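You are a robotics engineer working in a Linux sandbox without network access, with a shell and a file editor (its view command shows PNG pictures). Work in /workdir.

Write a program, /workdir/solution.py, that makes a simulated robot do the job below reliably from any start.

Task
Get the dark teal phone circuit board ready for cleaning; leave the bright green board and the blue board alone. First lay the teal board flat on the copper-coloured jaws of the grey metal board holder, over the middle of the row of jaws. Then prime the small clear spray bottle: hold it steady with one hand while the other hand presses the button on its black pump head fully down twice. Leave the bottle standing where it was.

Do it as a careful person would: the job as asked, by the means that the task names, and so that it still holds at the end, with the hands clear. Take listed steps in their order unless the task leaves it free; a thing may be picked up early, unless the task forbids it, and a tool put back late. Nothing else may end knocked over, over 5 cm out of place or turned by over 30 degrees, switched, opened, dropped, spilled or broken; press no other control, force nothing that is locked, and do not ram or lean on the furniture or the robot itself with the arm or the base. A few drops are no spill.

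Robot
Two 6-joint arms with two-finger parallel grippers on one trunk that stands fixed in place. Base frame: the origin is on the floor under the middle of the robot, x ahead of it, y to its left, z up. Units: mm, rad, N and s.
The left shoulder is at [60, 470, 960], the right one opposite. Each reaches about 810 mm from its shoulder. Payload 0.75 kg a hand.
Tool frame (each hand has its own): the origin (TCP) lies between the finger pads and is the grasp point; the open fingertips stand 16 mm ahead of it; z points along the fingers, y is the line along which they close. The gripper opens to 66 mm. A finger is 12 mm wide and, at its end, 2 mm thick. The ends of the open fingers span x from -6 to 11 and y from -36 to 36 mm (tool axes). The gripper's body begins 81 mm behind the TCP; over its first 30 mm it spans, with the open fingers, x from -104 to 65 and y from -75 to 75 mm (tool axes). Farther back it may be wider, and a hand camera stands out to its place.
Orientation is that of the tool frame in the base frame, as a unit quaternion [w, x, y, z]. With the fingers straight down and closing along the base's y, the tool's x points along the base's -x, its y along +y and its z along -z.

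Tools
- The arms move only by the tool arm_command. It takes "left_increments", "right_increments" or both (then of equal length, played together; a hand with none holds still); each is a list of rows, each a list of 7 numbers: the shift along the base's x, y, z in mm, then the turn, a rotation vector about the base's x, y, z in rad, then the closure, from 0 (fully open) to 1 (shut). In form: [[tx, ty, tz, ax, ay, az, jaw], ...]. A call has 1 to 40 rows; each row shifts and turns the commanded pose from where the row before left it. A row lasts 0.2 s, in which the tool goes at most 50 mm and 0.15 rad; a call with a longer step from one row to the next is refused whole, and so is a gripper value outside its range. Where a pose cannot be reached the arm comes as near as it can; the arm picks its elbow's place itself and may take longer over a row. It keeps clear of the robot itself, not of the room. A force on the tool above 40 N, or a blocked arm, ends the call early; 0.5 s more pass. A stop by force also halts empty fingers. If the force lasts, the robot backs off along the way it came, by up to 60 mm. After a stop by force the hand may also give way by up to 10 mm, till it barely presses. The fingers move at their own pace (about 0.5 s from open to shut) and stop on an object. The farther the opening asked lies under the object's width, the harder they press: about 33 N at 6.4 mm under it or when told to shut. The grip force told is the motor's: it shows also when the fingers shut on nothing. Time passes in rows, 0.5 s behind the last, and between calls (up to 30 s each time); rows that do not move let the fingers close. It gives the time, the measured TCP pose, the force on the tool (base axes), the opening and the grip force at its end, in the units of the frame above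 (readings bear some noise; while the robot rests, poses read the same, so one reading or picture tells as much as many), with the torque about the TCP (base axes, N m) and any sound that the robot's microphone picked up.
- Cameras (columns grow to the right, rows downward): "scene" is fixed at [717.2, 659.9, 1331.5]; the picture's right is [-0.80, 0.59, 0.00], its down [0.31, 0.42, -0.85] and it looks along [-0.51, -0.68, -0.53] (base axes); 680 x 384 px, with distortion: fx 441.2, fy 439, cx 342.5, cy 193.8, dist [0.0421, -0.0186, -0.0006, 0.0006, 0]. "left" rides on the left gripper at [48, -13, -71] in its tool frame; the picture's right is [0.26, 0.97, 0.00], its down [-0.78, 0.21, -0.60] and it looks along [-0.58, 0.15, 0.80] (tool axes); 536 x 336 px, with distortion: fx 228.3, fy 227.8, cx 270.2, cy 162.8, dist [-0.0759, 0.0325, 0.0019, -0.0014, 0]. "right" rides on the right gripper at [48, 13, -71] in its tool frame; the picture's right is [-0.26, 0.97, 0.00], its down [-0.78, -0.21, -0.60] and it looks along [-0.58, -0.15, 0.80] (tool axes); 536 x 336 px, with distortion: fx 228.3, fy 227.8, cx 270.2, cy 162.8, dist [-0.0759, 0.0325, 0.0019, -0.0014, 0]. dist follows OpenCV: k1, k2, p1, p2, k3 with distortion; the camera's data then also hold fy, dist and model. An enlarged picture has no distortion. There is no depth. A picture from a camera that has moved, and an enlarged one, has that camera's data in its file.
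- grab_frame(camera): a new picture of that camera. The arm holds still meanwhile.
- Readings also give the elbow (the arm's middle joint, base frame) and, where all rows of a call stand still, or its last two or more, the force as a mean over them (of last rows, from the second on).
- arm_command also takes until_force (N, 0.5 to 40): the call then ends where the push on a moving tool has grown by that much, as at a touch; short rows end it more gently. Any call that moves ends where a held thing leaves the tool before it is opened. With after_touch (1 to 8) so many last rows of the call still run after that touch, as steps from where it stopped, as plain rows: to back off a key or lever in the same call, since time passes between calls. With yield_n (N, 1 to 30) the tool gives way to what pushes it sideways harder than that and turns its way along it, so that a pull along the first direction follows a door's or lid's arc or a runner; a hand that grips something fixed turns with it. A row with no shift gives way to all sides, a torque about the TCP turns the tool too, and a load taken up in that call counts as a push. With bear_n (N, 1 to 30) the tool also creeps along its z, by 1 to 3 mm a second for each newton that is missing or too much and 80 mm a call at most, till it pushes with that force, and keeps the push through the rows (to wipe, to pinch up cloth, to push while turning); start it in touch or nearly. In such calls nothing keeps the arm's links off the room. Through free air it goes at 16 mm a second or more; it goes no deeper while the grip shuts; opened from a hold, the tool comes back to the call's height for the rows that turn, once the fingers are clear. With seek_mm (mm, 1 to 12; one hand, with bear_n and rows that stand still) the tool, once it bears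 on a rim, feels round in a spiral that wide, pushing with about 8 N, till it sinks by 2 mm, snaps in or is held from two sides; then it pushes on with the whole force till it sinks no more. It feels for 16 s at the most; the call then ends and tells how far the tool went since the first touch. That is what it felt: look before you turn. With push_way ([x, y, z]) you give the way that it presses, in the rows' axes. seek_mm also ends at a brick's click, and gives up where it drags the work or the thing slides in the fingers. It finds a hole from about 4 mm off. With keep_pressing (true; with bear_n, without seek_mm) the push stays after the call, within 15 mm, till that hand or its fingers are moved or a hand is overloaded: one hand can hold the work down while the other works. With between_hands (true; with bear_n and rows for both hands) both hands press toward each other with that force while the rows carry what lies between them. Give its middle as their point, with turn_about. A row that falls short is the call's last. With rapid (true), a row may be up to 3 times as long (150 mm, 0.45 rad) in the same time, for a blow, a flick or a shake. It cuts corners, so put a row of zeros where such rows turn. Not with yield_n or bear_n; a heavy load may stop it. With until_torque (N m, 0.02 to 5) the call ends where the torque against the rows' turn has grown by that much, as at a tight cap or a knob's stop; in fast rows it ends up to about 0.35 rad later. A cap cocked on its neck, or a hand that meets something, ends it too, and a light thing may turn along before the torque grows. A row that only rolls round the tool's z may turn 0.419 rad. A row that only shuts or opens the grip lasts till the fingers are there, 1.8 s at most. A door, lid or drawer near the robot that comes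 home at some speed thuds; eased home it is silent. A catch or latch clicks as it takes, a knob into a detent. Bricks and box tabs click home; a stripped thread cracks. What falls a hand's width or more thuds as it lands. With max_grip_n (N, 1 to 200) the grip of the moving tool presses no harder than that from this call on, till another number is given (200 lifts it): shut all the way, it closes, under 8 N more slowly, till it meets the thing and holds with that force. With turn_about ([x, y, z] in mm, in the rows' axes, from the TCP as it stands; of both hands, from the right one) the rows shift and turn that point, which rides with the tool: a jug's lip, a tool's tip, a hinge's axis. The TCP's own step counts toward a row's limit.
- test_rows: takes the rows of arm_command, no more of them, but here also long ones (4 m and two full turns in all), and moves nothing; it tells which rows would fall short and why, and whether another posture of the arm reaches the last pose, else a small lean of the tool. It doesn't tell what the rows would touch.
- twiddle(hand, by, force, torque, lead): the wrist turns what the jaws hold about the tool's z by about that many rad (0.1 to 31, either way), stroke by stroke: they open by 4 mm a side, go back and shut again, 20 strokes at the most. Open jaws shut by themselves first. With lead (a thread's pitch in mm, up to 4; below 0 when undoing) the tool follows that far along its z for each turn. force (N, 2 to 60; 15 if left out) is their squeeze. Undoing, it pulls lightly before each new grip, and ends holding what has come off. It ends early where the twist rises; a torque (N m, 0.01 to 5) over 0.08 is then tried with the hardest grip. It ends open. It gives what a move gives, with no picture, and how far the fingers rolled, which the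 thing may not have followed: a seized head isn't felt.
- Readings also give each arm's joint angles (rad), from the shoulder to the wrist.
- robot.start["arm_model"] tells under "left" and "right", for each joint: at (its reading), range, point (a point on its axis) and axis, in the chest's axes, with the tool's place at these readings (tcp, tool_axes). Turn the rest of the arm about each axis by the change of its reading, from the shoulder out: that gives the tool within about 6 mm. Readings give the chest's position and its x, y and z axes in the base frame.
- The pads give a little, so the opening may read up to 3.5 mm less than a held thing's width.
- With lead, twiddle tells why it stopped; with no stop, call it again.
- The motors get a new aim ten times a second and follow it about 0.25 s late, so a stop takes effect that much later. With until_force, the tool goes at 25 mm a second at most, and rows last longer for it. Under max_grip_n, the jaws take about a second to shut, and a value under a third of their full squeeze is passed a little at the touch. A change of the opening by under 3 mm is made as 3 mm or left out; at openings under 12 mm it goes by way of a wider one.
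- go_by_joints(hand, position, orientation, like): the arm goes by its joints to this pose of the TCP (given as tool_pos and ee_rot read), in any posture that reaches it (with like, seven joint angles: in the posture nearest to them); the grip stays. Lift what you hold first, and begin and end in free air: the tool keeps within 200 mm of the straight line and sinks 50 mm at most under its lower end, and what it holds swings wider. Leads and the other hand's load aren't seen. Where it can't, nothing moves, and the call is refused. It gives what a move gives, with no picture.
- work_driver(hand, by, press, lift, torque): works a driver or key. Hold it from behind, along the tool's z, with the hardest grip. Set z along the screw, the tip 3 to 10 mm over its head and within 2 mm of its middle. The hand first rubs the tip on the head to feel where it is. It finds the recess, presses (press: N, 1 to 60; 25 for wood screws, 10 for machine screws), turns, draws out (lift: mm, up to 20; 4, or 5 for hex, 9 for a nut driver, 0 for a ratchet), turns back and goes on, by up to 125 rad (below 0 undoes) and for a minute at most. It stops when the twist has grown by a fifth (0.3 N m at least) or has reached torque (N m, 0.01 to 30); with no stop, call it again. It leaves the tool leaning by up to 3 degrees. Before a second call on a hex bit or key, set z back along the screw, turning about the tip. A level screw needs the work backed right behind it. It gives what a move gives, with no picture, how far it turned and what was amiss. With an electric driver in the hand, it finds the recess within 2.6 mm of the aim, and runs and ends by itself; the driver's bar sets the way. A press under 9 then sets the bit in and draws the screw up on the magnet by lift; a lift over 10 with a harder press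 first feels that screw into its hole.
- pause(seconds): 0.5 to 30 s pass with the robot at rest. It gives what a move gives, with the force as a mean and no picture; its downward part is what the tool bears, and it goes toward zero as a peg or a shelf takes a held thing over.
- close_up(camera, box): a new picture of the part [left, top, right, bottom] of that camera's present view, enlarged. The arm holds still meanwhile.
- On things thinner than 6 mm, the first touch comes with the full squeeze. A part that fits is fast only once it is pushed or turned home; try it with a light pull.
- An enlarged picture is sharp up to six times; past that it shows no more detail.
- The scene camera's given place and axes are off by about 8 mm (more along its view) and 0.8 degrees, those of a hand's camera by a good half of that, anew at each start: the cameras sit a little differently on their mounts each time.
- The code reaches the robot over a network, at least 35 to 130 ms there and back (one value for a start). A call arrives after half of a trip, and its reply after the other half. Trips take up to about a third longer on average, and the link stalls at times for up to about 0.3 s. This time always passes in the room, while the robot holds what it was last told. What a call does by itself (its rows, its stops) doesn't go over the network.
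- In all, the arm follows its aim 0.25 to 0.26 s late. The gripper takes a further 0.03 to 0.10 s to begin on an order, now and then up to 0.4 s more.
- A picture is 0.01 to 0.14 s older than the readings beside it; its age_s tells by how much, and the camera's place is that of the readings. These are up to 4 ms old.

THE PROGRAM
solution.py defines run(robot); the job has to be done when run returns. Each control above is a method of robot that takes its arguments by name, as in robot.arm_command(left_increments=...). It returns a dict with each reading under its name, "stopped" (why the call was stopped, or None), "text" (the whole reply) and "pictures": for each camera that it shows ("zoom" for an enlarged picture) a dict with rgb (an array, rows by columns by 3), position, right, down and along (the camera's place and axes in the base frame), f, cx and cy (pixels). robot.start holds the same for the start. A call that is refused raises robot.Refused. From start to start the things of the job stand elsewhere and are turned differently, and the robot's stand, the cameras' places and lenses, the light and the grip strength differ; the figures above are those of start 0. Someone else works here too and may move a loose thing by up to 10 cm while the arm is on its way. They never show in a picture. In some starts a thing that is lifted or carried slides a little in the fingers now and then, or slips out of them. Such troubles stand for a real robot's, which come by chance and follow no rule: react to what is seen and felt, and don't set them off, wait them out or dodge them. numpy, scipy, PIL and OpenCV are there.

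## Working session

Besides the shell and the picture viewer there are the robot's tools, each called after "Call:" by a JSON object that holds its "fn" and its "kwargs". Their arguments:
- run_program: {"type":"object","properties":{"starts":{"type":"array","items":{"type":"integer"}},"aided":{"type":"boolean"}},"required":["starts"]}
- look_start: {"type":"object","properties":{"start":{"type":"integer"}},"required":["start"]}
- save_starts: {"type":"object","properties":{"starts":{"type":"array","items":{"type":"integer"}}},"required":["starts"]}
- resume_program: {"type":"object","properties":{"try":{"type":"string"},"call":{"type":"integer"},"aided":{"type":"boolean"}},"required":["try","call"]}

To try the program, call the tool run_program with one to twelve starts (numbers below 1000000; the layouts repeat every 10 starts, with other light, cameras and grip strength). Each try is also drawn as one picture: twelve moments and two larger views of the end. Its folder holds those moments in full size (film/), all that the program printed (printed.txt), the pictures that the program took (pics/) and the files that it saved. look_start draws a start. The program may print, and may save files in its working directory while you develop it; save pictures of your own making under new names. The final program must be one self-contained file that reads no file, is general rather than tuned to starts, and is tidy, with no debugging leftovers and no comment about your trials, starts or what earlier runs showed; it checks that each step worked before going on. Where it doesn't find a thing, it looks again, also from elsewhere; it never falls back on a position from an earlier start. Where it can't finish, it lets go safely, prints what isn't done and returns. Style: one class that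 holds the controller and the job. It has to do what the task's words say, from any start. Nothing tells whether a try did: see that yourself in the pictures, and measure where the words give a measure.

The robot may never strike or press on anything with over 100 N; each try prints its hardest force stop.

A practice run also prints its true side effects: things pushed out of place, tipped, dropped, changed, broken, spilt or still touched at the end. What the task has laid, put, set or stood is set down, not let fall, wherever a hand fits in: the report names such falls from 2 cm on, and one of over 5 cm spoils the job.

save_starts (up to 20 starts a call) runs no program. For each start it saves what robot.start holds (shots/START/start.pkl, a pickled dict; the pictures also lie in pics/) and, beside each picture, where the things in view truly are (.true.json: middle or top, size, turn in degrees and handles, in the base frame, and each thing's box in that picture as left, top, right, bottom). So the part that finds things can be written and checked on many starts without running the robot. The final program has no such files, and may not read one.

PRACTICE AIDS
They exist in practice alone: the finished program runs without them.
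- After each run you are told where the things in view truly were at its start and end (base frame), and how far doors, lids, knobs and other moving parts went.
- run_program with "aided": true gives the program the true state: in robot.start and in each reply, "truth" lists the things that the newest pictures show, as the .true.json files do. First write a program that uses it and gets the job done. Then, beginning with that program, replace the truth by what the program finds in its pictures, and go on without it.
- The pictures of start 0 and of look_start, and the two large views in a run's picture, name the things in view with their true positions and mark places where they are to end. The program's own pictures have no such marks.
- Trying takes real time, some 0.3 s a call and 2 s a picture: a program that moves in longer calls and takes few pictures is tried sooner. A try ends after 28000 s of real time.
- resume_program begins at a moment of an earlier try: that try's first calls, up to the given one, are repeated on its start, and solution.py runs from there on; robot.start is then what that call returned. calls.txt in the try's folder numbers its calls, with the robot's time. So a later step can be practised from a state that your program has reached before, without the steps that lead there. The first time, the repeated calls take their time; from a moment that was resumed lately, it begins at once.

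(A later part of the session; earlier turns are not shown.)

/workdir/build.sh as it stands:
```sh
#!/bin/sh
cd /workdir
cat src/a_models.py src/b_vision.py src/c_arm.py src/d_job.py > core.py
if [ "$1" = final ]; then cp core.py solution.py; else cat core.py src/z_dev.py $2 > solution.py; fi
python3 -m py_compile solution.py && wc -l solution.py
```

Call:
{"fn": "run_program", "kwargs": {"starts": [22,24]}}

```text
start 22: the program ran to its end; ended at 261 s after 158 calls; force stops 0; side effects: none; picture: runs/016_start22/film.png
truly, at the start (base frame, mm): phone mainboard middle [523.0, 337.0, 742.0], turned 141.0 degrees; board holder jaws top [521.0, 50.0, 760.0], turned -90.0 degrees; small spray bottle middle [480.0, -100.0, 792.0], turned -90.0 degrees; spray button middle [480.0, -100.0, 865.0], slid to -0.0 (shut 0.0, open 4.0); spray pump head middle [480.0, -100.0, 800.0], turned -90.0 degrees; chip clamp lever middle [469.0, 33.0, 757.0], turned to 0.0 degrees (shut 0.0, open 80.0); right holder jaw middle [521.0, 21.0, 757.0], slid to -0.0 (shut -4.0, open 16.0); circuit board holder middle [501.0, 50.0, 752.0], turned -90.0 degrees; chip clamp slider middle [473.0, 95.0, 757.0], slid to 0.0 (shut 0.0, open 20.0); left holder jaw middle [521.0, 79.0, 757.0], slid to 0.0 (shut -4.0, open 16.0); holder screw knob middle [521.0, 93.0, 751.0], turned to 0.0 degrees (shut -480.0, open 1920.0)
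truly, at the end (base frame, mm): phone mainboard middle [522.0, 49.0, 766.0], turned 90.0 degrees; board holder jaws top [521.0, 50.0, 760.0], turned -90.0 degrees; small spray bottle middle [480.0, -99.0, 792.0], turned -91.0 degrees; spray button middle [480.0, -99.0, 865.0], slid to -0.0 (shut 0.0, open 4.0); spray pump head middle [480.0, -99.0, 800.0], turned -91.0 degrees; chip clamp lever middle [469.0, 33.0, 757.0], turned to 0.0 degrees (shut 0.0, open 80.0); right holder jaw middle [521.0, 21.0, 757.0], slid to 0.0 (shut -4.0, open 16.0); circuit board holder middle [501.0, 50.0, 752.0], turned -90.0 degrees; chip clamp slider middle [473.0, 95.0, 757.0], slid to 0.0 (shut 0.0, open 20.0); left holder jaw middle [521.0, 79.0, 757.0], slid to 0.0 (shut -4.0, open 16.0); holder screw knob middle [521.0, 93.0, 751.0], turned to 0.0 degrees (shut -480.0, open 1920.0)
truly, parts that move: spray button slides from 0 (shut) to 4 (open) mm: -0 at the start, -0 to 4.4 on the way, -0 at the end; chip clamp lever turns from 0 (shut) to 80 (open) degrees: 0 at the start, 0 to 0 on the way, 0 at the end; right holder jaw slides from -4 (shut) to 16 (open) mm: -0 at the start, -0 to -0 on the way, 0 at the end; chip clamp slider slides from 0 (shut) to 20 (open) mm: 0 at the start, 0 to 0 on the way, 0 at the end; left holder jaw slides from -4 (shut) to 16 (open) mm: 0 at the start, 0 to 0 on the way, 0 at the end; holder screw knob turns from -480 (shut) to 1920 (open) degrees: 0 at the start, 0 to 0 on the way, 0 at the end
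Letting go, since the board has moved.
Done: the teal board lies on the holder and the bottle is primed.

start 24: the program ran to its end; ended at 235 s after 146 calls; force stops 0; side effects: none; picture: runs/016_start24/film.png
truly, at the start (base frame, mm): phone mainboard middle [307.0, 281.0, 742.0], turned 178.0 degrees; board holder jaws top [421.0, 50.0, 760.0], turned -90.0 degrees; small spray bottle middle [380.0, -100.0, 792.0], turned -90.0 degrees; spray button middle [380.0, -100.0, 865.0], slid to -0.0 (shut 0.0, open 4.0); spray pump head middle [380.0, -100.0, 800.0], turned -90.0 degrees; chip clamp lever middle [369.0, 33.0, 757.0], turned to 0.0 degrees (shut 0.0, open 80.0); right holder jaw middle [421.0, 21.0, 757.0], slid to -0.0 (shut -4.0, open 16.0); circuit board holder middle [401.0, 50.0, 752.0], turned -90.0 degrees; left holder jaw middle [421.0, 79.0, 757.0], slid to 0.0 (shut -4.0, open 16.0); chip clamp slider middle [373.0, 96.0, 757.0], slid to 0.0 (shut 0.0, open 20.0); holder screw knob middle [421.0, 93.0, 751.0], turned to 0.0 degrees (shut -480.0, open 1920.0); microfibre cloth middle [603.0, -102.0, 743.0], its own corners [[505.0, -9.0, 743.0], [509.0, -195.0, 743.0], [695.0, -192.0, 743.0], [691.0, -6.0, 743.0]], 100% lying open; phone mainboard middle [535.0, -316.0, 746.0], turned -89.0 degrees; flat precision screwdriver middle [656.0, 44.0, 746.0], turned 14.0 degrees; board tray middle [565.0, -315.0, 747.0], turned -88.0 degrees; phone mainboard middle [600.0, -314.0, 746.0], turned -86.0 degrees
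truly, at the end (base frame, mm): phone mainboard middle [422.0, 47.0, 766.0], turned 90.0 degrees; board holder jaws top [421.0, 50.0, 760.0], turned -90.0 degrees; small spray bottle middle [383.0, -98.0, 792.0], turned -90.0 degrees; spray button middle [383.0, -98.0, 865.0], slid to -0.0 (shut 0.0, open 4.0); spray pump head middle [383.0, -98.0, 800.0], turned -90.0 degrees; chip clamp lever middle [369.0, 33.0, 757.0], turned to 0.0 degrees (shut 0.0, open 80.0); right holder jaw middle [421.0, 21.0, 757.0], slid to 0.0 (shut -4.0, open 16.0); circuit board holder middle [401.0, 50.0, 752.0], turned -90.0 degrees; left holder jaw middle [421.0, 79.0, 757.0], slid to 0.0 (shut -4.0, open 16.0); chip clamp slider middle [373.0, 96.0, 757.0], slid to 0.0 (shut 0.0, open 20.0); holder screw knob middle [421.0, 93.0, 751.0], turned to 0.0 degrees (shut -480.0, open 1920.0); microfibre cloth middle [603.0, -102.0, 743.0], its own corners [[505.0, -9.0, 743.0], [509.0, -195.0, 743.0], [695.0, -192.0, 743.0], [691.0, -6.0, 743.0]], 100% lying open; phone mainboard middle [535.0, -316.0, 746.0], turned -89.0 degrees; flat precision screwdriver middle [656.0, 44.0, 746.0], turned 14.0 degrees; board tray middle [565.0, -315.0, 747.0], turned -88.0 degrees; phone mainboard middle [600.0, -314.0, 746.0], turned -86.0 degrees
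truly, parts that move: spray button slides from 0 (shut) to 4 (open) mm: -0 at the start, -0 to 4.4 on the way, -0 at the end; chip clamp lever turns from 0 (shut) to 80 (open) degrees: 0 at the start, 0 to 0 on the way, 0 at the end; right holder jaw slides from -4 (shut) to 16 (open) mm: -0 at the start, -0 to -0 on the way, 0 at the end; left holder jaw slides from -4 (shut) to 16 (open) mm: 0 at the start, 0 to 0 on the way, 0 at the end; chip clamp slider slides from 0 (shut) to 20 (open) mm: 0 at the start, 0 to 0 on the way, 0 at the end; holder screw knob turns from -480 (shut) to 1920 (open) degrees: 0 at the start, 0 to 0 on the way, 0 at the end
Done: the teal board lies on the holder and the bottle is primed.
```

```bash
cd /workdir && ./build.sh
```

```text
1146 solution.py
```

Call:
{"fn": "run_program", "kwargs": {"starts": [40,41,42,43,44,45,46,47,48,49]}}

```text
start 40: the program ran to its end; ended at 199 s after 120 calls; force stops 0; side effects: none; picture: runs/017_start40/film.png
truly, at the start (base frame, mm): phone mainboard middle [354.0, 294.0, 742.0], turned 97.0 degrees; board holder jaws top [521.0, 100.0, 760.0], turned -90.0 degrees; small spray bottle middle [480.0, -50.0, 792.0], turned -90.0 degrees; spray button middle [480.0, -50.0, 865.0], slid to -0.0 (shut 0.0, open 4.0); spray pump head middle [480.0, -50.0, 800.0], turned -90.0 degrees; chip clamp lever middle [469.0, 83.0, 757.0], turned to 0.0 degrees (shut 0.0, open 80.0); chip clamp slider middle [473.0, 146.0, 757.0], slid to 0.0 (shut 0.0, open 20.0); right holder jaw middle [521.0, 71.0, 757.0], slid to -0.0 (shut -4.0, open 16.0); circuit board holder middle [501.0, 100.0, 752.0], turned -90.0 degrees; left holder jaw middle [521.0, 129.0, 757.0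], slid to 0.0 (shut -4.0, open 16.0); holder screw knob middle [521.0, 143.0, 751.0], turned to 0.0 degrees (shut -480.0, open 1920.0); phone mainboard middle [635.0, -266.0, 746.0], turned -89.0 degrees
truly, at the end (base frame, mm): phone mainboard middle [520.0, 100.0, 766.0], turned 90.0 degrees; board holder jaws top [521.0, 100.0, 760.0], turned -90.0 degrees; small spray bottle middle [482.0, -48.0, 792.0], turned -89.0 degrees; spray button middle [482.0, -48.0, 865.0], slid to -0.0 (shut 0.0, open 4.0); spray pump head middle [482.0, -48.0, 800.0], turned -89.0 degrees; chip clamp lever middle [469.0, 83.0, 757.0], turned to 0.0 degrees (shut 0.0, open 80.0); chip clamp slider middle [473.0, 146.0, 757.0], slid to 0.0 (shut 0.0, open 20.0); right holder jaw middle [521.0, 71.0, 757.0], slid to 0.0 (shut -4.0, open 16.0); circuit board holder middle [500.0, 100.0, 752.0], turned -90.0 degrees; left holder jaw middle [521.0, 129.0, 757.0], slid to 0.0 (shut -4.0, open 16.0); holder screw knob middle [521.0, 143.0, 751.0], turned to 0.0 degrees (shut -480.0, open 1920.0); phone mainboard middle [635.0, -266.0, 746.0], turned -89.0 degrees
truly, parts that move: spray button slides from 0 (shut) to 4 (open) mm: -0 at the start, -0 to 4.4 on the way, -0 at the end; chip clamp lever turns from 0 (shut) to 80 (open) degrees: 0 at the start, 0 to 0 on the way, 0 at the end; chip clamp slider slides from 0 (shut) to 20 (open) mm: 0 at the start, 0 to 0 on the way, 0 at the end; right holder jaw slides from -4 (shut) to 16 (open) mm: -0 at the start, -0 to -0 on the way, 0 at the end; left holder jaw slides from -4 (shut) to 16 (open) mm: 0 at the start, 0 to 0 on the way, 0 at the end; holder screw knob turns from -480 (shut) to 1920 (open) degrees: 0 at the start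, 0 to 0 on the way, 0 at the end
Done: the teal board lies on the holder and the bottle is primed.

start 41: the program ran to its end; ended at 204 s after 130 calls; force stops 0; side effects: none; picture: runs/017_start41/film.png
truly, at the start (base frame, mm): phone mainboard middle [517.0, 237.0, 742.0], turned 118.0 degrees; board holder jaws top [471.0, 50.0, 760.0], turned -90.0 degrees; small spray bottle middle [430.0, -100.0, 792.0], turned -90.0 degrees; spray button middle [430.0, -100.0, 865.0], slid to -0.0 (shut 0.0, open 4.0); spray pump head middle [430.0, -100.0, 800.0], turned -90.0 degrees; chip clamp slider middle [423.0, 96.0, 757.0], slid to 0.0 (shut 0.0, open 20.0); chip clamp lever middle [419.0, 33.0, 757.0], turned to 0.0 degrees (shut 0.0, open 80.0); left holder jaw middle [471.0, 79.0, 757.0], slid to 0.0 (shut -4.0, open 16.0); holder screw knob middle [471.0, 93.0, 751.0], turned to 0.0 degrees (shut -480.0, open 1920.0); circuit board holder middle [451.0, 50.0, 752.0], turned -90.0 degrees; right holder jaw middle [471.0, 21.0, 757.0], slid to -0.0 (shut -4.0, open 16.0)
truly, at the end (base frame, mm): phone mainboard middle [472.0, 50.0, 766.0], turned 90.0 degrees; board holder jaws top [471.0, 50.0, 760.0], turned -90.0 degrees; small spray bottle middle [428.0, -101.0, 792.0], turned -90.0 degrees; spray button middle [428.0, -101.0, 865.0], slid to -0.0 (shut 0.0, open 4.0); spray pump head middle [428.0, -101.0, 800.0], turned -90.0 degrees; chip clamp slider middle [423.0, 96.0, 757.0], slid to 0.0 (shut 0.0, open 20.0); chip clamp lever middle [419.0, 33.0, 757.0], turned to 0.0 degrees (shut 0.0, open 80.0); left holder jaw middle [471.0, 79.0, 757.0], slid to 0.0 (shut -4.0, open 16.0); holder screw knob middle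 [471.0, 93.0, 751.0], turned to 0.0 degrees (shut -480.0, open 1920.0); circuit board holder middle [451.0, 50.0, 752.0], turned -90.0 degrees; right holder jaw middle [471.0, 21.0, 757.0], slid to 0.0 (shut -4.0, open 16.0)
truly, parts that move: spray button slides from 0 (shut) to 4 (open) mm: -0 at the start, -0 to 4.4 on the way, -0 at the end; chip clamp slider slides from 0 (shut) to 20 (open) mm: 0 at the start, 0 to 0 on the way, 0 at the end; chip clamp lever turns from 0 (shut) to 80 (open) degrees: 0 at the start, 0 to 0 on the way, 0 at the end; left holder jaw slides from -4 (shut) to 16 (open) mm: 0 at the start, 0 to 0 on the way, 0 at the end; holder screw knob turns from -480 (shut) to 1920 (open) degrees: 0 at the start, 0 to 0 on the way, 0 at the end; right holder jaw slides from -4 (shut) to 16 (open) mm: -0 at the start, -0 to -0 on the way, 0 at the end
Done: the teal board lies on the holder and the bottle is primed.

start 42: the program ran to its end; ended at 195 s after 124 calls; force stops 0; side effects: none; picture: runs/017_start42/film.png
truly, at the start (base frame, mm): phone mainboard middle [523.0, 337.0, 742.0], turned 141.0 degrees; board holder jaws top [521.0, 50.0, 760.0], turned -90.0 degrees; small spray bottle middle [480.0, -100.0, 792.0], turned -90.0 degrees; spray button middle [480.0, -100.0, 865.0], slid to -0.0 (shut 0.0, open 4.0); spray pump head middle [480.0, -100.0, 800.0], turned -90.0 degrees; chip clamp slider middle [473.0, 96.0, 757.0], slid to 0.0 (shut 0.0, open 20.0); chip clamp lever middle [469.0, 33.0, 757.0], turned to 0.0 degrees (shut 0.0, open 80.0); right holder jaw middle [521.0, 21.0, 757.0], slid to -0.0 (shut -4.0, open 16.0); holder screw knob middle [521.0, 93.0, 751.0], turned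 to 0.0 degrees (shut -480.0, open 1920.0); left holder jaw middle [521.0, 79.0, 757.0], slid to 0.0 (shut -4.0, open 16.0); circuit board holder middle [501.0, 50.0, 752.0], turned -90.0 degrees; cotton swab middle [688.0, 280.0, 742.0], turned -138.0 degrees
truly, at the end (base frame, mm): phone mainboard middle [524.0, 50.0, 766.0], turned 90.0 degrees; board holder jaws top [521.0, 50.0, 760.0], turned -90.0 degrees; small spray bottle middle [480.0, -99.0, 792.0], turned -90.0 degrees; spray button middle [480.0, -99.0, 865.0], slid to -0.0 (shut 0.0, open 4.0); spray pump head middle [480.0, -99.0, 800.0], turned -90.0 degrees; chip clamp slider middle [473.0, 96.0, 757.0], slid to 0.0 (shut 0.0, open 20.0); chip clamp lever middle [469.0, 33.0, 757.0], turned to 0.0 degrees (shut 0.0, open 80.0); right holder jaw middle [521.0, 21.0, 757.0], slid to 0.0 (shut -4.0, open 16.0); holder screw knob middle [521.0, 93.0, 751.0], turned to 0.0 degrees (shut -480.0, open 1920.0); left holder jaw middle [521.0, 79.0, 757.0], slid to 0.0 (shut -4.0, open 16.0); circuit board holder middle [501.0, 50.0, 752.0], turned -90.0 degrees; cotton swab middle [688.0, 280.0, 742.0], turned -138.0 degrees
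truly, parts that move: spray button slides from 0 (shut) to 4 (open) mm: -0 at the start, -0 to 4.4 on the way, -0 at the end; chip clamp slider slides from 0 (shut) to 20 (open) mm: 0 at the start, 0 to 0 on the way, 0 at the end; chip clamp lever turns from 0 (shut) to 80 (open) degrees: 0 at the start, 0 to 0 on the way, 0 at the end; right holder jaw slides from -4 (shut) to 16 (open) mm: -0 at the start, -0 to -0 on the way, 0 at the end; holder screw knob turns from -480 (shut) to 1920 (open) degrees: 0 at the start, 0 to 0 on the way, 0 at the end; left holder jaw slides from -4 (shut) to 16 (open) mm: 0 at the start, 0 to 0 on the way, 0 at the end
Done: the teal board lies on the holder and the bottle is primed.

start 43: the program ran to its end; ended at 221 s after 142 calls; force stops 0; side effects: none; picture: runs/017_start43/film.png
truly, at the start (base frame, mm): phone mainboard middle [275.0, 228.0, 742.0], turned -24.0 degrees; board holder jaws top [421.0, 50.0, 760.0], turned -90.0 degrees; small spray bottle middle [380.0, -100.0, 792.0], turned -90.0 degrees; spray button middle [380.0, -100.0, 865.0], slid to -0.0 (shut 0.0, open 4.0); spray pump head middle [380.0, -100.0, 800.0], turned -90.0 degrees; chip clamp lever middle [369.0, 33.0, 757.0], turned to 0.0 degrees (shut 0.0, open 80.0); right holder jaw middle [421.0, 21.0, 757.0], slid to -0.0 (shut -4.0, open 16.0); chip clamp slider middle [373.0, 96.0, 757.0], slid to 0.0 (shut 0.0, open 20.0); circuit board holder middle [401.0, 50.0, 752.0], turned -90.0 degrees; left holder jaw middle [421.0, 79.0, 757.0], slid to 0.0 (shut -4.0, open 16.0); holder screw knob middle [421.0, 93.0, 751.0], turned to 0.0 degrees (shut -480.0, open 1920.0); phone mainboard middle [535.0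, -316.0, 746.0], turned -89.0 degrees; microfibre cloth middle [603.0, -102.0, 743.0], its own corners [[505.0, -9.0, 743.0], [509.0, -195.0, 743.0], [695.0, -192.0, 743.0], [691.0, -6.0, 743.0]], 100% lying open; board tray middle [565.0, -315.0, 747.0], turned -88.0 degrees; phone mainboard middle [600.0, -314.0, 746.0], turned -86.0 degrees
truly, at the end (base frame, mm): phone mainboard middle [421.0, 51.0, 766.0], turned 90.0 degrees; board holder jaws top [421.0, 50.0, 760.0], turned -90.0 degrees; small spray bottle middle [379.0, -101.0, 792.0], turned -90.0 degrees; spray button middle [379.0, -101.0, 865.0], slid to -0.0 (shut 0.0, open 4.0); spray pump head middle [379.0, -101.0, 800.0], turned -90.0 degrees; chip clamp lever middle [369.0, 33.0, 757.0], turned to 0.0 degrees (shut 0.0, open 80.0); right holder jaw middle [421.0, 21.0, 757.0], slid to 0.0 (shut -4.0, open 16.0); chip clamp slider middle [373.0, 96.0, 757.0], slid to 0.0 (shut 0.0, open 20.0); circuit board holder middle [401.0, 50.0, 752.0], turned -90.0 degrees; left holder jaw middle [421.0, 79.0, 757.0], slid to 0.0 (shut -4.0, open 16.0); holder screw knob middle [421.0, 93.0, 751.0], turned to 0.0 degrees (shut -480.0, open 1920.0); phone mainboard middle [535.0, -316.0, 746.0], turned -89.0 degrees; microfibre cloth middle [603.0, -102.0, 743.0], its own corners [[505.0, -9.0, 743.0], [509.0, -195.0, 743.0], [695.0, -192.0, 743.0], [691.0, -6.0, 743.0]], 100% lying open; board tray middle [565.0, -315.0, 747.0], turned -88.0 degrees; phone mainboard middle [600.0, -314.0, 746.0], turned -86.0 degrees
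truly, parts that move: spray button slides from 0 (shut) to 4 (open) mm: -0 at the start, -0 to 4.4 on the way, -0 at the end; chip clamp lever turns from 0 (shut) to 80 (open) degrees: 0 at the start, 0 to 0 on the way, 0 at the end; right holder jaw slides from -4 (shut) to 16 (open) mm: -0 at the start, -0 to -0 on the way, 0 at the end; chip clamp slider slides from 0 (shut) to 20 (open) mm: 0 at the start, 0 to 0 on the way, 0 at the end; left holder jaw slides from -4 (shut) to 16 (open) mm: 0 at the start, 0 to 0 on the way, 0 at the end; holder screw knob turns from -480 (shut) to 1920 (open) degrees: 0 at the start, 0 to 0 on the way, 0 at the end
Letting go, since the board has moved.
Done: the teal board lies on the holder and the bottle is primed.

start 44: the program ran to its end; ended at 231 s after 137 calls; force stops 0; side effects: none; picture: runs/017_start44/film.png
truly, at the start (base frame, mm): phone mainboard middle [307.0, 281.0, 742.0], turned 178.0 degrees; board holder jaws top [421.0, 50.0, 760.0], turned -90.0 degrees; small spray bottle middle [380.0, -100.0, 792.0], turned -90.0 degrees; spray button middle [380.0, -100.0, 865.0], slid to -0.0 (shut 0.0, open 4.0); spray pump head middle [380.0, -100.0, 800.0], turned -90.0 degrees; chip clamp lever middle [369.0, 33.0, 757.0], turned to 0.0 degrees (shut 0.0, open 80.0); right holder jaw middle [421.0, 21.0, 757.0], slid to -0.0 (shut -4.0, open 16.0); chip clamp slider middle [373.0, 96.0, 757.0], slid to 0.0 (shut 0.0, open 20.0); circuit board holder middle [401.0, 50.0, 752.0], turned -90.0 degrees; left holder jaw middle [421.0, 79.0, 757.0], slid to 0.0 (shut -4.0, open 16.0); holder screw knob middle [421.0, 93.0, 751.0], turned to 0.0 degrees (shut -480.0, open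 1920.0); microfibre cloth middle [603.0, -102.0, 743.0], its own corners [[505.0, -9.0, 743.0], [509.0, -195.0, 743.0], [695.0, -192.0, 743.0], [691.0, -6.0, 743.0]], 100% lying open; phone mainboard middle [535.0, -316.0, 746.0], turned -89.0 degrees; board tray middle [565.0, -315.0, 747.0], turned -88.0 degrees; cotton swab middle [588.0, 280.0, 742.0], turned -138.0 degrees; flat precision screwdriver middle [656.0, 44.0, 746.0], turned 14.0 degrees
truly, at the end (base frame, mm): phone mainboard middle [421.0, 48.0, 766.0], turned -90.0 degrees; board holder jaws top [421.0, 50.0, 760.0], turned -90.0 degrees; small spray bottle middle [382.0, -99.0, 792.0], turned -90.0 degrees; spray button middle [382.0, -99.0, 865.0], slid to -0.0 (shut 0.0, open 4.0); spray pump head middle [382.0, -99.0, 800.0], turned -90.0 degrees; chip clamp lever middle [369.0, 33.0, 757.0], turned to 0.0 degrees (shut 0.0, open 80.0); right holder jaw middle [421.0, 21.0, 757.0], slid to 0.0 (shut -4.0, open 16.0); chip clamp slider middle [373.0, 95.0, 757.0], slid to 0.0 (shut 0.0, open 20.0); circuit board holder middle [401.0, 50.0, 752.0], turned -90.0 degrees; left holder jaw middle [421.0, 79.0, 757.0], slid to 0.0 (shut -4.0, open 16.0); holder screw knob middle [421.0, 93.0, 751.0], turned to 0.0 degrees (shut -480.0, open 1920.0); microfibre cloth middle [603.0, -102.0, 743.0], its own corners [[505.0, -9.0, 743.0], [509.0, -195.0, 743.0], [695.0, -192.0, 743.0], [691.0, -6.0, 743.0]], 100% lying open; phone mainboard middle [535.0, -316.0, 746.0], turned -89.0 degrees; board tray middle [565.0, -315.0, 747.0], turned -88.0 degrees; flat precision screwdriver middle [656.0, 44.0, 746.0], turned 14.0 degrees; phone mainboard middle [600.0, -314.0, 746.0], turned -86.0 degrees
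truly, parts that move: spray button slides from 0 (shut) to 4 (open) mm: -0 at the start, -0 to 4.4 on the way, -0 at the end; chip clamp lever turns from 0 (shut) to 80 (open) degrees: 0 at the start, 0 to 0 on the way, 0 at the end; right holder jaw slides from -4 (shut) to 16 (open) mm: -0 at the start, -0 to -0 on the way, 0 at the end; chip clamp slider slides from 0 (shut) to 20 (open) mm: 0 at the start, 0 to 0 on the way, 0 at the end; left holder jaw slides from -4 (shut) to 16 (open) mm: 0 at the start, 0 to 0 on the way, 0 at the end; holder screw knob turns from -480 (shut) to 1920 (open) degrees: 0 at the start, 0 to 0 on the way, 0 at the end
Letting go, since the board has moved.
Done: the teal board lies on the holder and the bottle is primed.

start 45: the program ran to its end; ended at 197 s after 128 calls; force stops 0; side effects: none; picture: runs/017_start45/film.png
truly, at the start (base frame, mm): phone mainboard middle [456.0, 244.0, 742.0], turned 25.0 degrees; board holder jaws top [521.0, 50.0, 760.0], turned -90.0 degrees; small spray bottle middle [480.0, -100.0, 792.0], turned -90.0 degrees; spray button middle [480.0, -100.0, 865.0], slid to -0.0 (shut 0.0, open 4.0); spray pump head middle [480.0, -100.0, 800.0], turned -90.0 degrees; chip clamp slider middle [473.0, 96.0, 757.0], slid to 0.0 (shut 0.0, open 20.0); chip clamp lever middle [469.0, 33.0, 757.0], turned to 0.0 degrees (shut 0.0, open 80.0); left holder jaw middle [521.0, 79.0, 757.0], slid to 0.0 (shut -4.0, open 16.0); circuit board holder middle [501.0, 50.0, 752.0], turned -90.0 degrees; holder screw knob middle [521.0, 93.0, 751.0], turned to 0.0 degrees (shut -480.0, open 1920.0); right holder jaw middle [521.0, 21.0, 757.0], slid to -0.0 (shut -4.0, open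 16.0)
truly, at the end (base frame, mm): phone mainboard middle [522.0, 50.0, 766.0], turned 90.0 degrees; board holder jaws top [521.0, 50.0, 760.0], turned -90.0 degrees; small spray bottle middle [480.0, -100.0, 792.0], turned -89.0 degrees; spray button middle [480.0, -100.0, 865.0], slid to -0.0 (shut 0.0, open 4.0); spray pump head middle [480.0, -100.0, 800.0], turned -89.0 degrees; chip clamp slider middle [473.0, 96.0, 757.0], slid to 0.0 (shut 0.0, open 20.0); chip clamp lever middle [469.0, 33.0, 757.0], turned to 0.0 degrees (shut 0.0, open 80.0); left holder jaw middle [521.0, 79.0, 757.0], slid to 0.0 (shut -4.0, open 16.0); circuit board holder middle [500.0, 50.0, 752.0], turned -90.0 degrees; holder screw knob middle [521.0, 93.0, 751.0], turned to 0.0 degrees (shut -480.0, open 1920.0); right holder jaw middle [521.0, 21.0, 757.0], slid to 0.0 (shut -4.0, open 16.0)
truly, parts that move: spray button slides from 0 (shut) to 4 (open) mm: -0 at the start, -0 to 4.4 on the way, -0 at the end; chip clamp slider slides from 0 (shut) to 20 (open) mm: 0 at the start, 0 to 0 on the way, 0 at the end; chip clamp lever turns from 0 (shut) to 80 (open) degrees: 0 at the start, 0 to 0 on the way, 0 at the end; left holder jaw slides from -4 (shut) to 16 (open) mm: 0 at the start, 0 to 0 on the way, 0 at the end; holder screw knob turns from -480 (shut) to 1920 (open) degrees: 0 at the start, 0 to 0 on the way, 0 at the end; right holder jaw slides from -4 (shut) to 16 (open) mm: -0 at the start, -0 to -0 on the way, 0 at the end
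Done: the teal board lies on the holder and the bottle is primed.

start 46: the program ran to its end; ended at 232 s after 142 calls; force stops 0; side effects: none; picture: runs/017_start46/film.png
truly, at the start (base frame, mm): phone mainboard middle [441.0, 294.0, 742.0], turned -143.0 degrees; board holder jaws top [521.0, 50.0, 760.0], turned -90.0 degrees; small spray bottle middle [480.0, -100.0, 792.0], turned -90.0 degrees; spray button middle [480.0, -100.0, 865.0], slid to -0.0 (shut 0.0, open 4.0); spray pump head middle [480.0, -100.0, 800.0], turned -90.0 degrees; chip clamp lever middle [469.0, 33.0, 757.0], turned to 0.0 degrees (shut 0.0, open 80.0); right holder jaw middle [521.0, 21.0, 757.0], slid to -0.0 (shut -4.0, open 16.0); circuit board holder middle [501.0, 50.0, 752.0], turned -90.0 degrees; chip clamp slider middle [473.0, 96.0, 757.0], slid to 0.0 (shut 0.0, open 20.0); left holder jaw middle [521.0, 79.0, 757.0], slid to 0.0 (shut -4.0, open 16.0); holder screw knob middle [521.0, 93.0, 751.0], turned to 0.0 degrees (shut -480.0, open 1920.0)
truly, at the end (base frame, mm): phone mainboard middle [523.0, 51.0, 766.0], turned -90.0 degrees; board holder jaws top [521.0, 50.0, 760.0], turned -90.0 degrees; small spray bottle middle [478.0, -101.0, 792.0], turned -90.0 degrees; spray button middle [478.0, -101.0, 865.0], slid to -0.0 (shut 0.0, open 4.0); spray pump head middle [478.0, -101.0, 800.0], turned -90.0 degrees; chip clamp lever middle [469.0, 33.0, 757.0], turned to 0.0 degrees (shut 0.0, open 80.0); right holder jaw middle [521.0, 21.0, 757.0], slid to 0.0 (shut -4.0, open 16.0); circuit board holder middle [501.0, 50.0, 752.0], turned -90.0 degrees; chip clamp slider middle [473.0, 95.0, 757.0], slid to 0.0 (shut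 0.0, open 20.0); left holder jaw middle [521.0, 79.0, 757.0], slid to 0.0 (shut -4.0, open 16.0); holder screw knob middle [521.0, 93.0, 751.0], turned to 0.0 degrees (shut -480.0, open 1920.0)
truly, parts that move: spray button slides from 0 (shut) to 4 (open) mm: -0 at the start, -0 to 4.4 on the way, -0 at the end; chip clamp lever turns from 0 (shut) to 80 (open) degrees: 0 at the start, 0 to 0 on the way, 0 at the end; right holder jaw slides from -4 (shut) to 16 (open) mm: -0 at the start, -0 to -0 on the way, 0 at the end; chip clamp slider slides from 0 (shut) to 20 (open) mm: 0 at the start, 0 to 0 on the way, 0 at the end; left holder jaw slides from -4 (shut) to 16 (open) mm: 0 at the start, 0 to 0 on the way, 0 at the end; holder screw knob turns from -480 (shut) to 1920 (open) degrees: 0 at the start, 0 to 0 on the way, 0 at the end
Letting go, since the board has moved.
Done: the teal board lies on the holder and the bottle is primed.

start 47: the program ran to its end; ended at 196 s after 121 calls; force stops 0; side effects: none; picture: runs/017_start47/film.png
truly, at the start (base frame, mm): phone mainboard middle [307.0, 279.0, 742.0], turned -34.0 degrees; board holder jaws top [421.0, 100.0, 760.0], turned -90.0 degrees; small spray bottle middle [380.0, -50.0, 792.0], turned -90.0 degrees; spray button middle [380.0, -50.0, 865.0], slid to -0.0 (shut 0.0, open 4.0); spray pump head middle [380.0, -50.0, 800.0], turned -90.0 degrees; chip clamp lever middle [369.0, 83.0, 757.0], turned to 0.0 degrees (shut 0.0, open 80.0); right holder jaw middle [421.0, 71.0, 757.0], slid to -0.0 (shut -4.0, open 16.0); circuit board holder middle [401.0, 100.0, 752.0], turned -90.0 degrees; chip clamp slider middle [373.0, 145.0, 757.0], slid to 0.0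 (shut 0.0, open 20.0); left holder jaw middle [421.0, 129.0, 757.0], slid to 0.0 (shut -4.0, open 16.0); holder screw knob middle [421.0, 143.0, 751.0], turned to 0.0 degrees (shut -480.0, open 1920.0); microfibre cloth middle [603.0, -52.0, 743.0], its own corners [[505.0, 41.0, 743.0], [509.0, -145.0, 743.0], [695.0, -142.0, 743.0], [691.0, 43.0, 743.0]], 100% lying open; phone mainboard middle [535.0, -266.0, 746.0], turned -89.0 degrees; board tray middle [565.0, -265.0, 747.0], turned -88.0 degrees; flat precision screwdriver middle [656.0, 94.0, 746.0], turned 14.0 degrees; cotton swab middle [588.0, 329.0, 742.0], turned -138.0 degrees
truly, at the end (base frame, mm): phone mainboard middle [421.0, 100.0, 766.0], turned -90.0 degrees; board holder jaws top [421.0, 100.0, 760.0], turned -90.0 degrees; small spray bottle middle [380.0, -49.0, 792.0], turned -90.0 degrees; spray button middle [380.0, -49.0, 865.0], slid to -0.0 (shut 0.0, open 4.0); spray pump head middle [380.0, -49.0, 800.0], turned -90.0 degrees; chip clamp lever middle [369.0, 83.0, 757.0], turned to 0.0 degrees (shut 0.0, open 80.0); right holder jaw middle [421.0, 71.0, 757.0], slid to 0.0 (shut -4.0, open 16.0); circuit board holder middle [401.0, 100.0, 752.0], turned -90.0 degrees; left holder jaw middle [421.0, 129.0, 757.0], slid to 0.0 (shut -4.0, open 16.0); chip clamp slider middle [373.0, 145.0, 757.0], slid to 0.0 (shut 0.0, open 20.0); holder screw knob middle [421.0, 143.0, 751.0], turned to 0.0 degrees (shut -480.0, open 1920.0); microfibre cloth middle [603.0, -52.0, 743.0], its own corners [[505.0, 41.0, 743.0], [509.0, -145.0, 743.0], [695.0, -142.0, 743.0], [691.0, 43.0, 743.0]], 100% lying open; phone mainboard middle [535.0, -266.0, 746.0], turned -89.0 degrees; board tray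 middle [565.0, -265.0, 747.0], turned -88.0 degrees; flat precision screwdriver middle [656.0, 94.0, 746.0], turned 14.0 degrees; phone mainboard middle [600.0, -264.0, 746.0], turned -86.0 degrees
truly, parts that move: spray button slides from 0 (shut) to 4 (open) mm: -0 at the start, -0 to 4.4 on the way, -0 at the end; chip clamp lever turns from 0 (shut) to 80 (open) degrees: 0 at the start, 0 to 0 on the way, 0 at the end; right holder jaw slides from -4 (shut) to 16 (open) mm: -0 at the start, -0 to -0 on the way, 0 at the end; chip clamp slider slides from 0 (shut) to 20 (open) mm: 0 at the start, 0 to 0 on the way, 0 at the end; left holder jaw slides from -4 (shut) to 16 (open) mm: 0 at the start, 0 to 0 on the way, 0 at the end; holder screw knob turns from -480 (shut) to 1920 (open) degrees: 0 at the start, 0 to 0 on the way, 0 at the end
Done: the teal board lies on the holder and the bottle is primed.

start 48: the program ran to its end; ended at 206 s after 126 calls; force stops 0; side effects: none; picture: runs/017_start48/film.png
truly, at the start (base frame, mm): phone mainboard middle [461.0, 311.0, 742.0], turned 20.0 degrees; board holder jaws top [471.0, 50.0, 760.0], turned -90.0 degrees; small spray bottle middle [430.0, -100.0, 792.0], turned -90.0 degrees; spray button middle [430.0, -100.0, 865.0], slid to -0.0 (shut 0.0, open 4.0); spray pump head middle [430.0, -100.0, 800.0], turned -90.0 degrees; chip clamp lever middle [419.0, 33.0, 757.0], turned to 0.0 degrees (shut 0.0, open 80.0); right holder jaw middle [471.0, 21.0, 757.0], slid to -0.0 (shut -4.0, open 16.0); circuit board holder middle [451.0, 50.0, 752.0], turned -90.0 degrees; chip clamp slider middle [423.0, 95.0, 757.0], slid to 0.0 (shut 0.0, open 20.0); left holder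 jaw middle [471.0, 79.0, 757.0], slid to 0.0 (shut -4.0, open 16.0); holder screw knob middle [471.0, 93.0, 751.0], turned to 0.0 degrees (shut -480.0, open 1920.0); microfibre cloth middle [653.0, -102.0, 743.0], its own corners [[555.0, -9.0, 743.0], [559.0, -195.0, 743.0], [745.0, -192.0, 743.0], [741.0, -7.0, 743.0]], 100% lying open; phone mainboard middle [585.0, -316.0, 746.0], turned -89.0 degrees
truly, at the end (base frame, mm): phone mainboard middle [472.0, 50.0, 766.0], turned 90.0 degrees; board holder jaws top [471.0, 50.0, 760.0], turned -90.0 degrees; small spray bottle middle [430.0, -100.0, 792.0], turned -90.0 degrees; spray button middle [430.0, -100.0, 865.0], slid to -0.0 (shut 0.0, open 4.0); spray pump head middle [430.0, -100.0, 800.0], turned -90.0 degrees; chip clamp lever middle [419.0, 33.0, 757.0], turned to 0.0 degrees (shut 0.0, open 80.0); right holder jaw middle [471.0, 21.0, 757.0], slid to 0.0 (shut -4.0, open 16.0); circuit board holder middle [451.0, 50.0, 752.0], turned -90.0 degrees; chip clamp slider middle [423.0, 95.0, 757.0], slid to 0.0 (shut 0.0, open 20.0); left holder jaw middle [471.0, 79.0, 757.0], slid to 0.0 (shut -4.0, open 16.0); holder screw knob middle [471.0, 93.0, 751.0], turned to 0.0 degrees (shut -480.0, open 1920.0); microfibre cloth middle [653.0, -102.0, 743.0], its own corners [[555.0, -9.0, 743.0], [559.0, -195.0, 743.0], [745.0, -192.0, 743.0], [741.0, -7.0, 743.0]], 100% lying open; phone mainboard middle [585.0, -316.0, 746.0], turned -89.0 degrees
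truly, parts that move: spray button slides from 0 (shut) to 4 (open) mm: -0 at the start, -0 to 4.4 on the way, -0 at the end; chip clamp lever turns from 0 (shut) to 80 (open) degrees: 0 at the start, 0 to 0 on the way, 0 at the end; right holder jaw slides from -4 (shut) to 16 (open) mm: -0 at the start, -0 to -0 on the way, 0 at the end; chip clamp slider slides from 0 (shut) to 20 (open) mm: 0 at the start, 0 to 0 on the way, 0 at the end; left holder jaw slides from -4 (shut) to 16 (open) mm: 0 at the start, 0 to 0 on the way, 0 at the end; holder screw knob turns from -480 (shut) to 1920 (open) degrees: 0 at the start, 0 to 0 on the way, 0 at the end
Done: the teal board lies on the holder and the bottle is primed.

start 49: the program ran to its end; ended at 265 s after 171 calls; force stops 0; side effects: none; picture: runs/017_start49/film.png
truly, at the start (base frame, mm): phone mainboard middle [512.0, 283.0, 742.0], turned -22.0 degrees; board holder jaws top [471.0, 50.0, 760.0], turned -90.0 degrees; small spray bottle middle [430.0, -100.0, 792.0], turned -90.0 degrees; spray button middle [430.0, -100.0, 865.0], slid to -0.0 (shut 0.0, open 4.0); spray pump head middle [430.0, -100.0, 800.0], turned -90.0 degrees; chip clamp slider middle [423.0, 96.0, 757.0], slid to 0.0 (shut 0.0, open 20.0); chip clamp lever middle [419.0, 33.0, 757.0], turned to 0.0 degrees (shut 0.0, open 80.0); left holder jaw middle [471.0, 79.0, 757.0], slid to 0.0 (shut -4.0, open 16.0); holder screw knob middle [471.0, 93.0, 751.0], turned to 0.0 degrees (shut -480.0, open 1920.0); circuit board holder middle [451.0, 50.0, 752.0], turned -90.0 degrees; right holder jaw middle [471.0, 21.0, 757.0], slid to -0.0 (shut -4.0, open 16.0); phone mainboard middle [585.0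, -316.0, 746.0], turned -89.0 degrees; cotton swab middle [638.0, 280.0, 742.0], turned -138.0 degrees
truly, at the end (base frame, mm): phone mainboard middle [474.0, 52.0, 766.0], turned -89.0 degrees; board holder jaws top [471.0, 50.0, 760.0], turned -90.0 degrees; small spray bottle middle [429.0, -100.0, 792.0], turned -88.0 degrees; spray button middle [429.0, -100.0, 865.0], slid to -0.0 (shut 0.0, open 4.0); spray pump head middle [429.0, -100.0, 800.0], turned -88.0 degrees; chip clamp slider middle [423.0, 96.0, 757.0], slid to 0.0 (shut 0.0, open 20.0); chip clamp lever middle [419.0, 33.0, 757.0], turned to 0.0 degrees (shut 0.0, open 80.0); left holder jaw middle [471.0, 79.0, 757.0], slid to 0.0 (shut -4.0, open 16.0); holder screw knob middle [471.0, 93.0, 751.0], turned to 0.0 degrees (shut -480.0, open 1920.0); circuit board holder middle [451.0, 50.0, 752.0], turned -90.0 degrees; right holder jaw middle [471.0, 21.0, 757.0], slid to 0.0 (shut -4.0, open 16.0); phone mainboard middle [585.0, -316.0, 746.0], turned -89.0 degrees; cotton swab middle [638.0, 280.0, 742.0], turned -138.0 degrees
truly, parts that move: spray button slides from 0 (shut) to 4 (open) mm: -0 at the start, -0 to 4.4 on the way, -0 at the end; chip clamp slider slides from 0 (shut) to 20 (open) mm: 0 at the start, 0 to 0 on the way, 0 at the end; chip clamp lever turns from 0 (shut) to 80 (open) degrees: 0 at the start, 0 to 0 on the way, 0 at the end; left holder jaw slides from -4 (shut) to 16 (open) mm: 0 at the start, 0 to 0 on the way, 0 at the end; holder screw knob turns from -480 (shut) to 1920 (open) degrees: 0 at the start, 0 to 0 on the way, 0 at the end; right holder jaw slides from -4 (shut) to 16 (open) mm: -0 at the start, -0 to -0 on the way, 0 at the end
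Letting go, since the button did not click home.
Done: the teal board lies on the holder and the bottle is primed.
```

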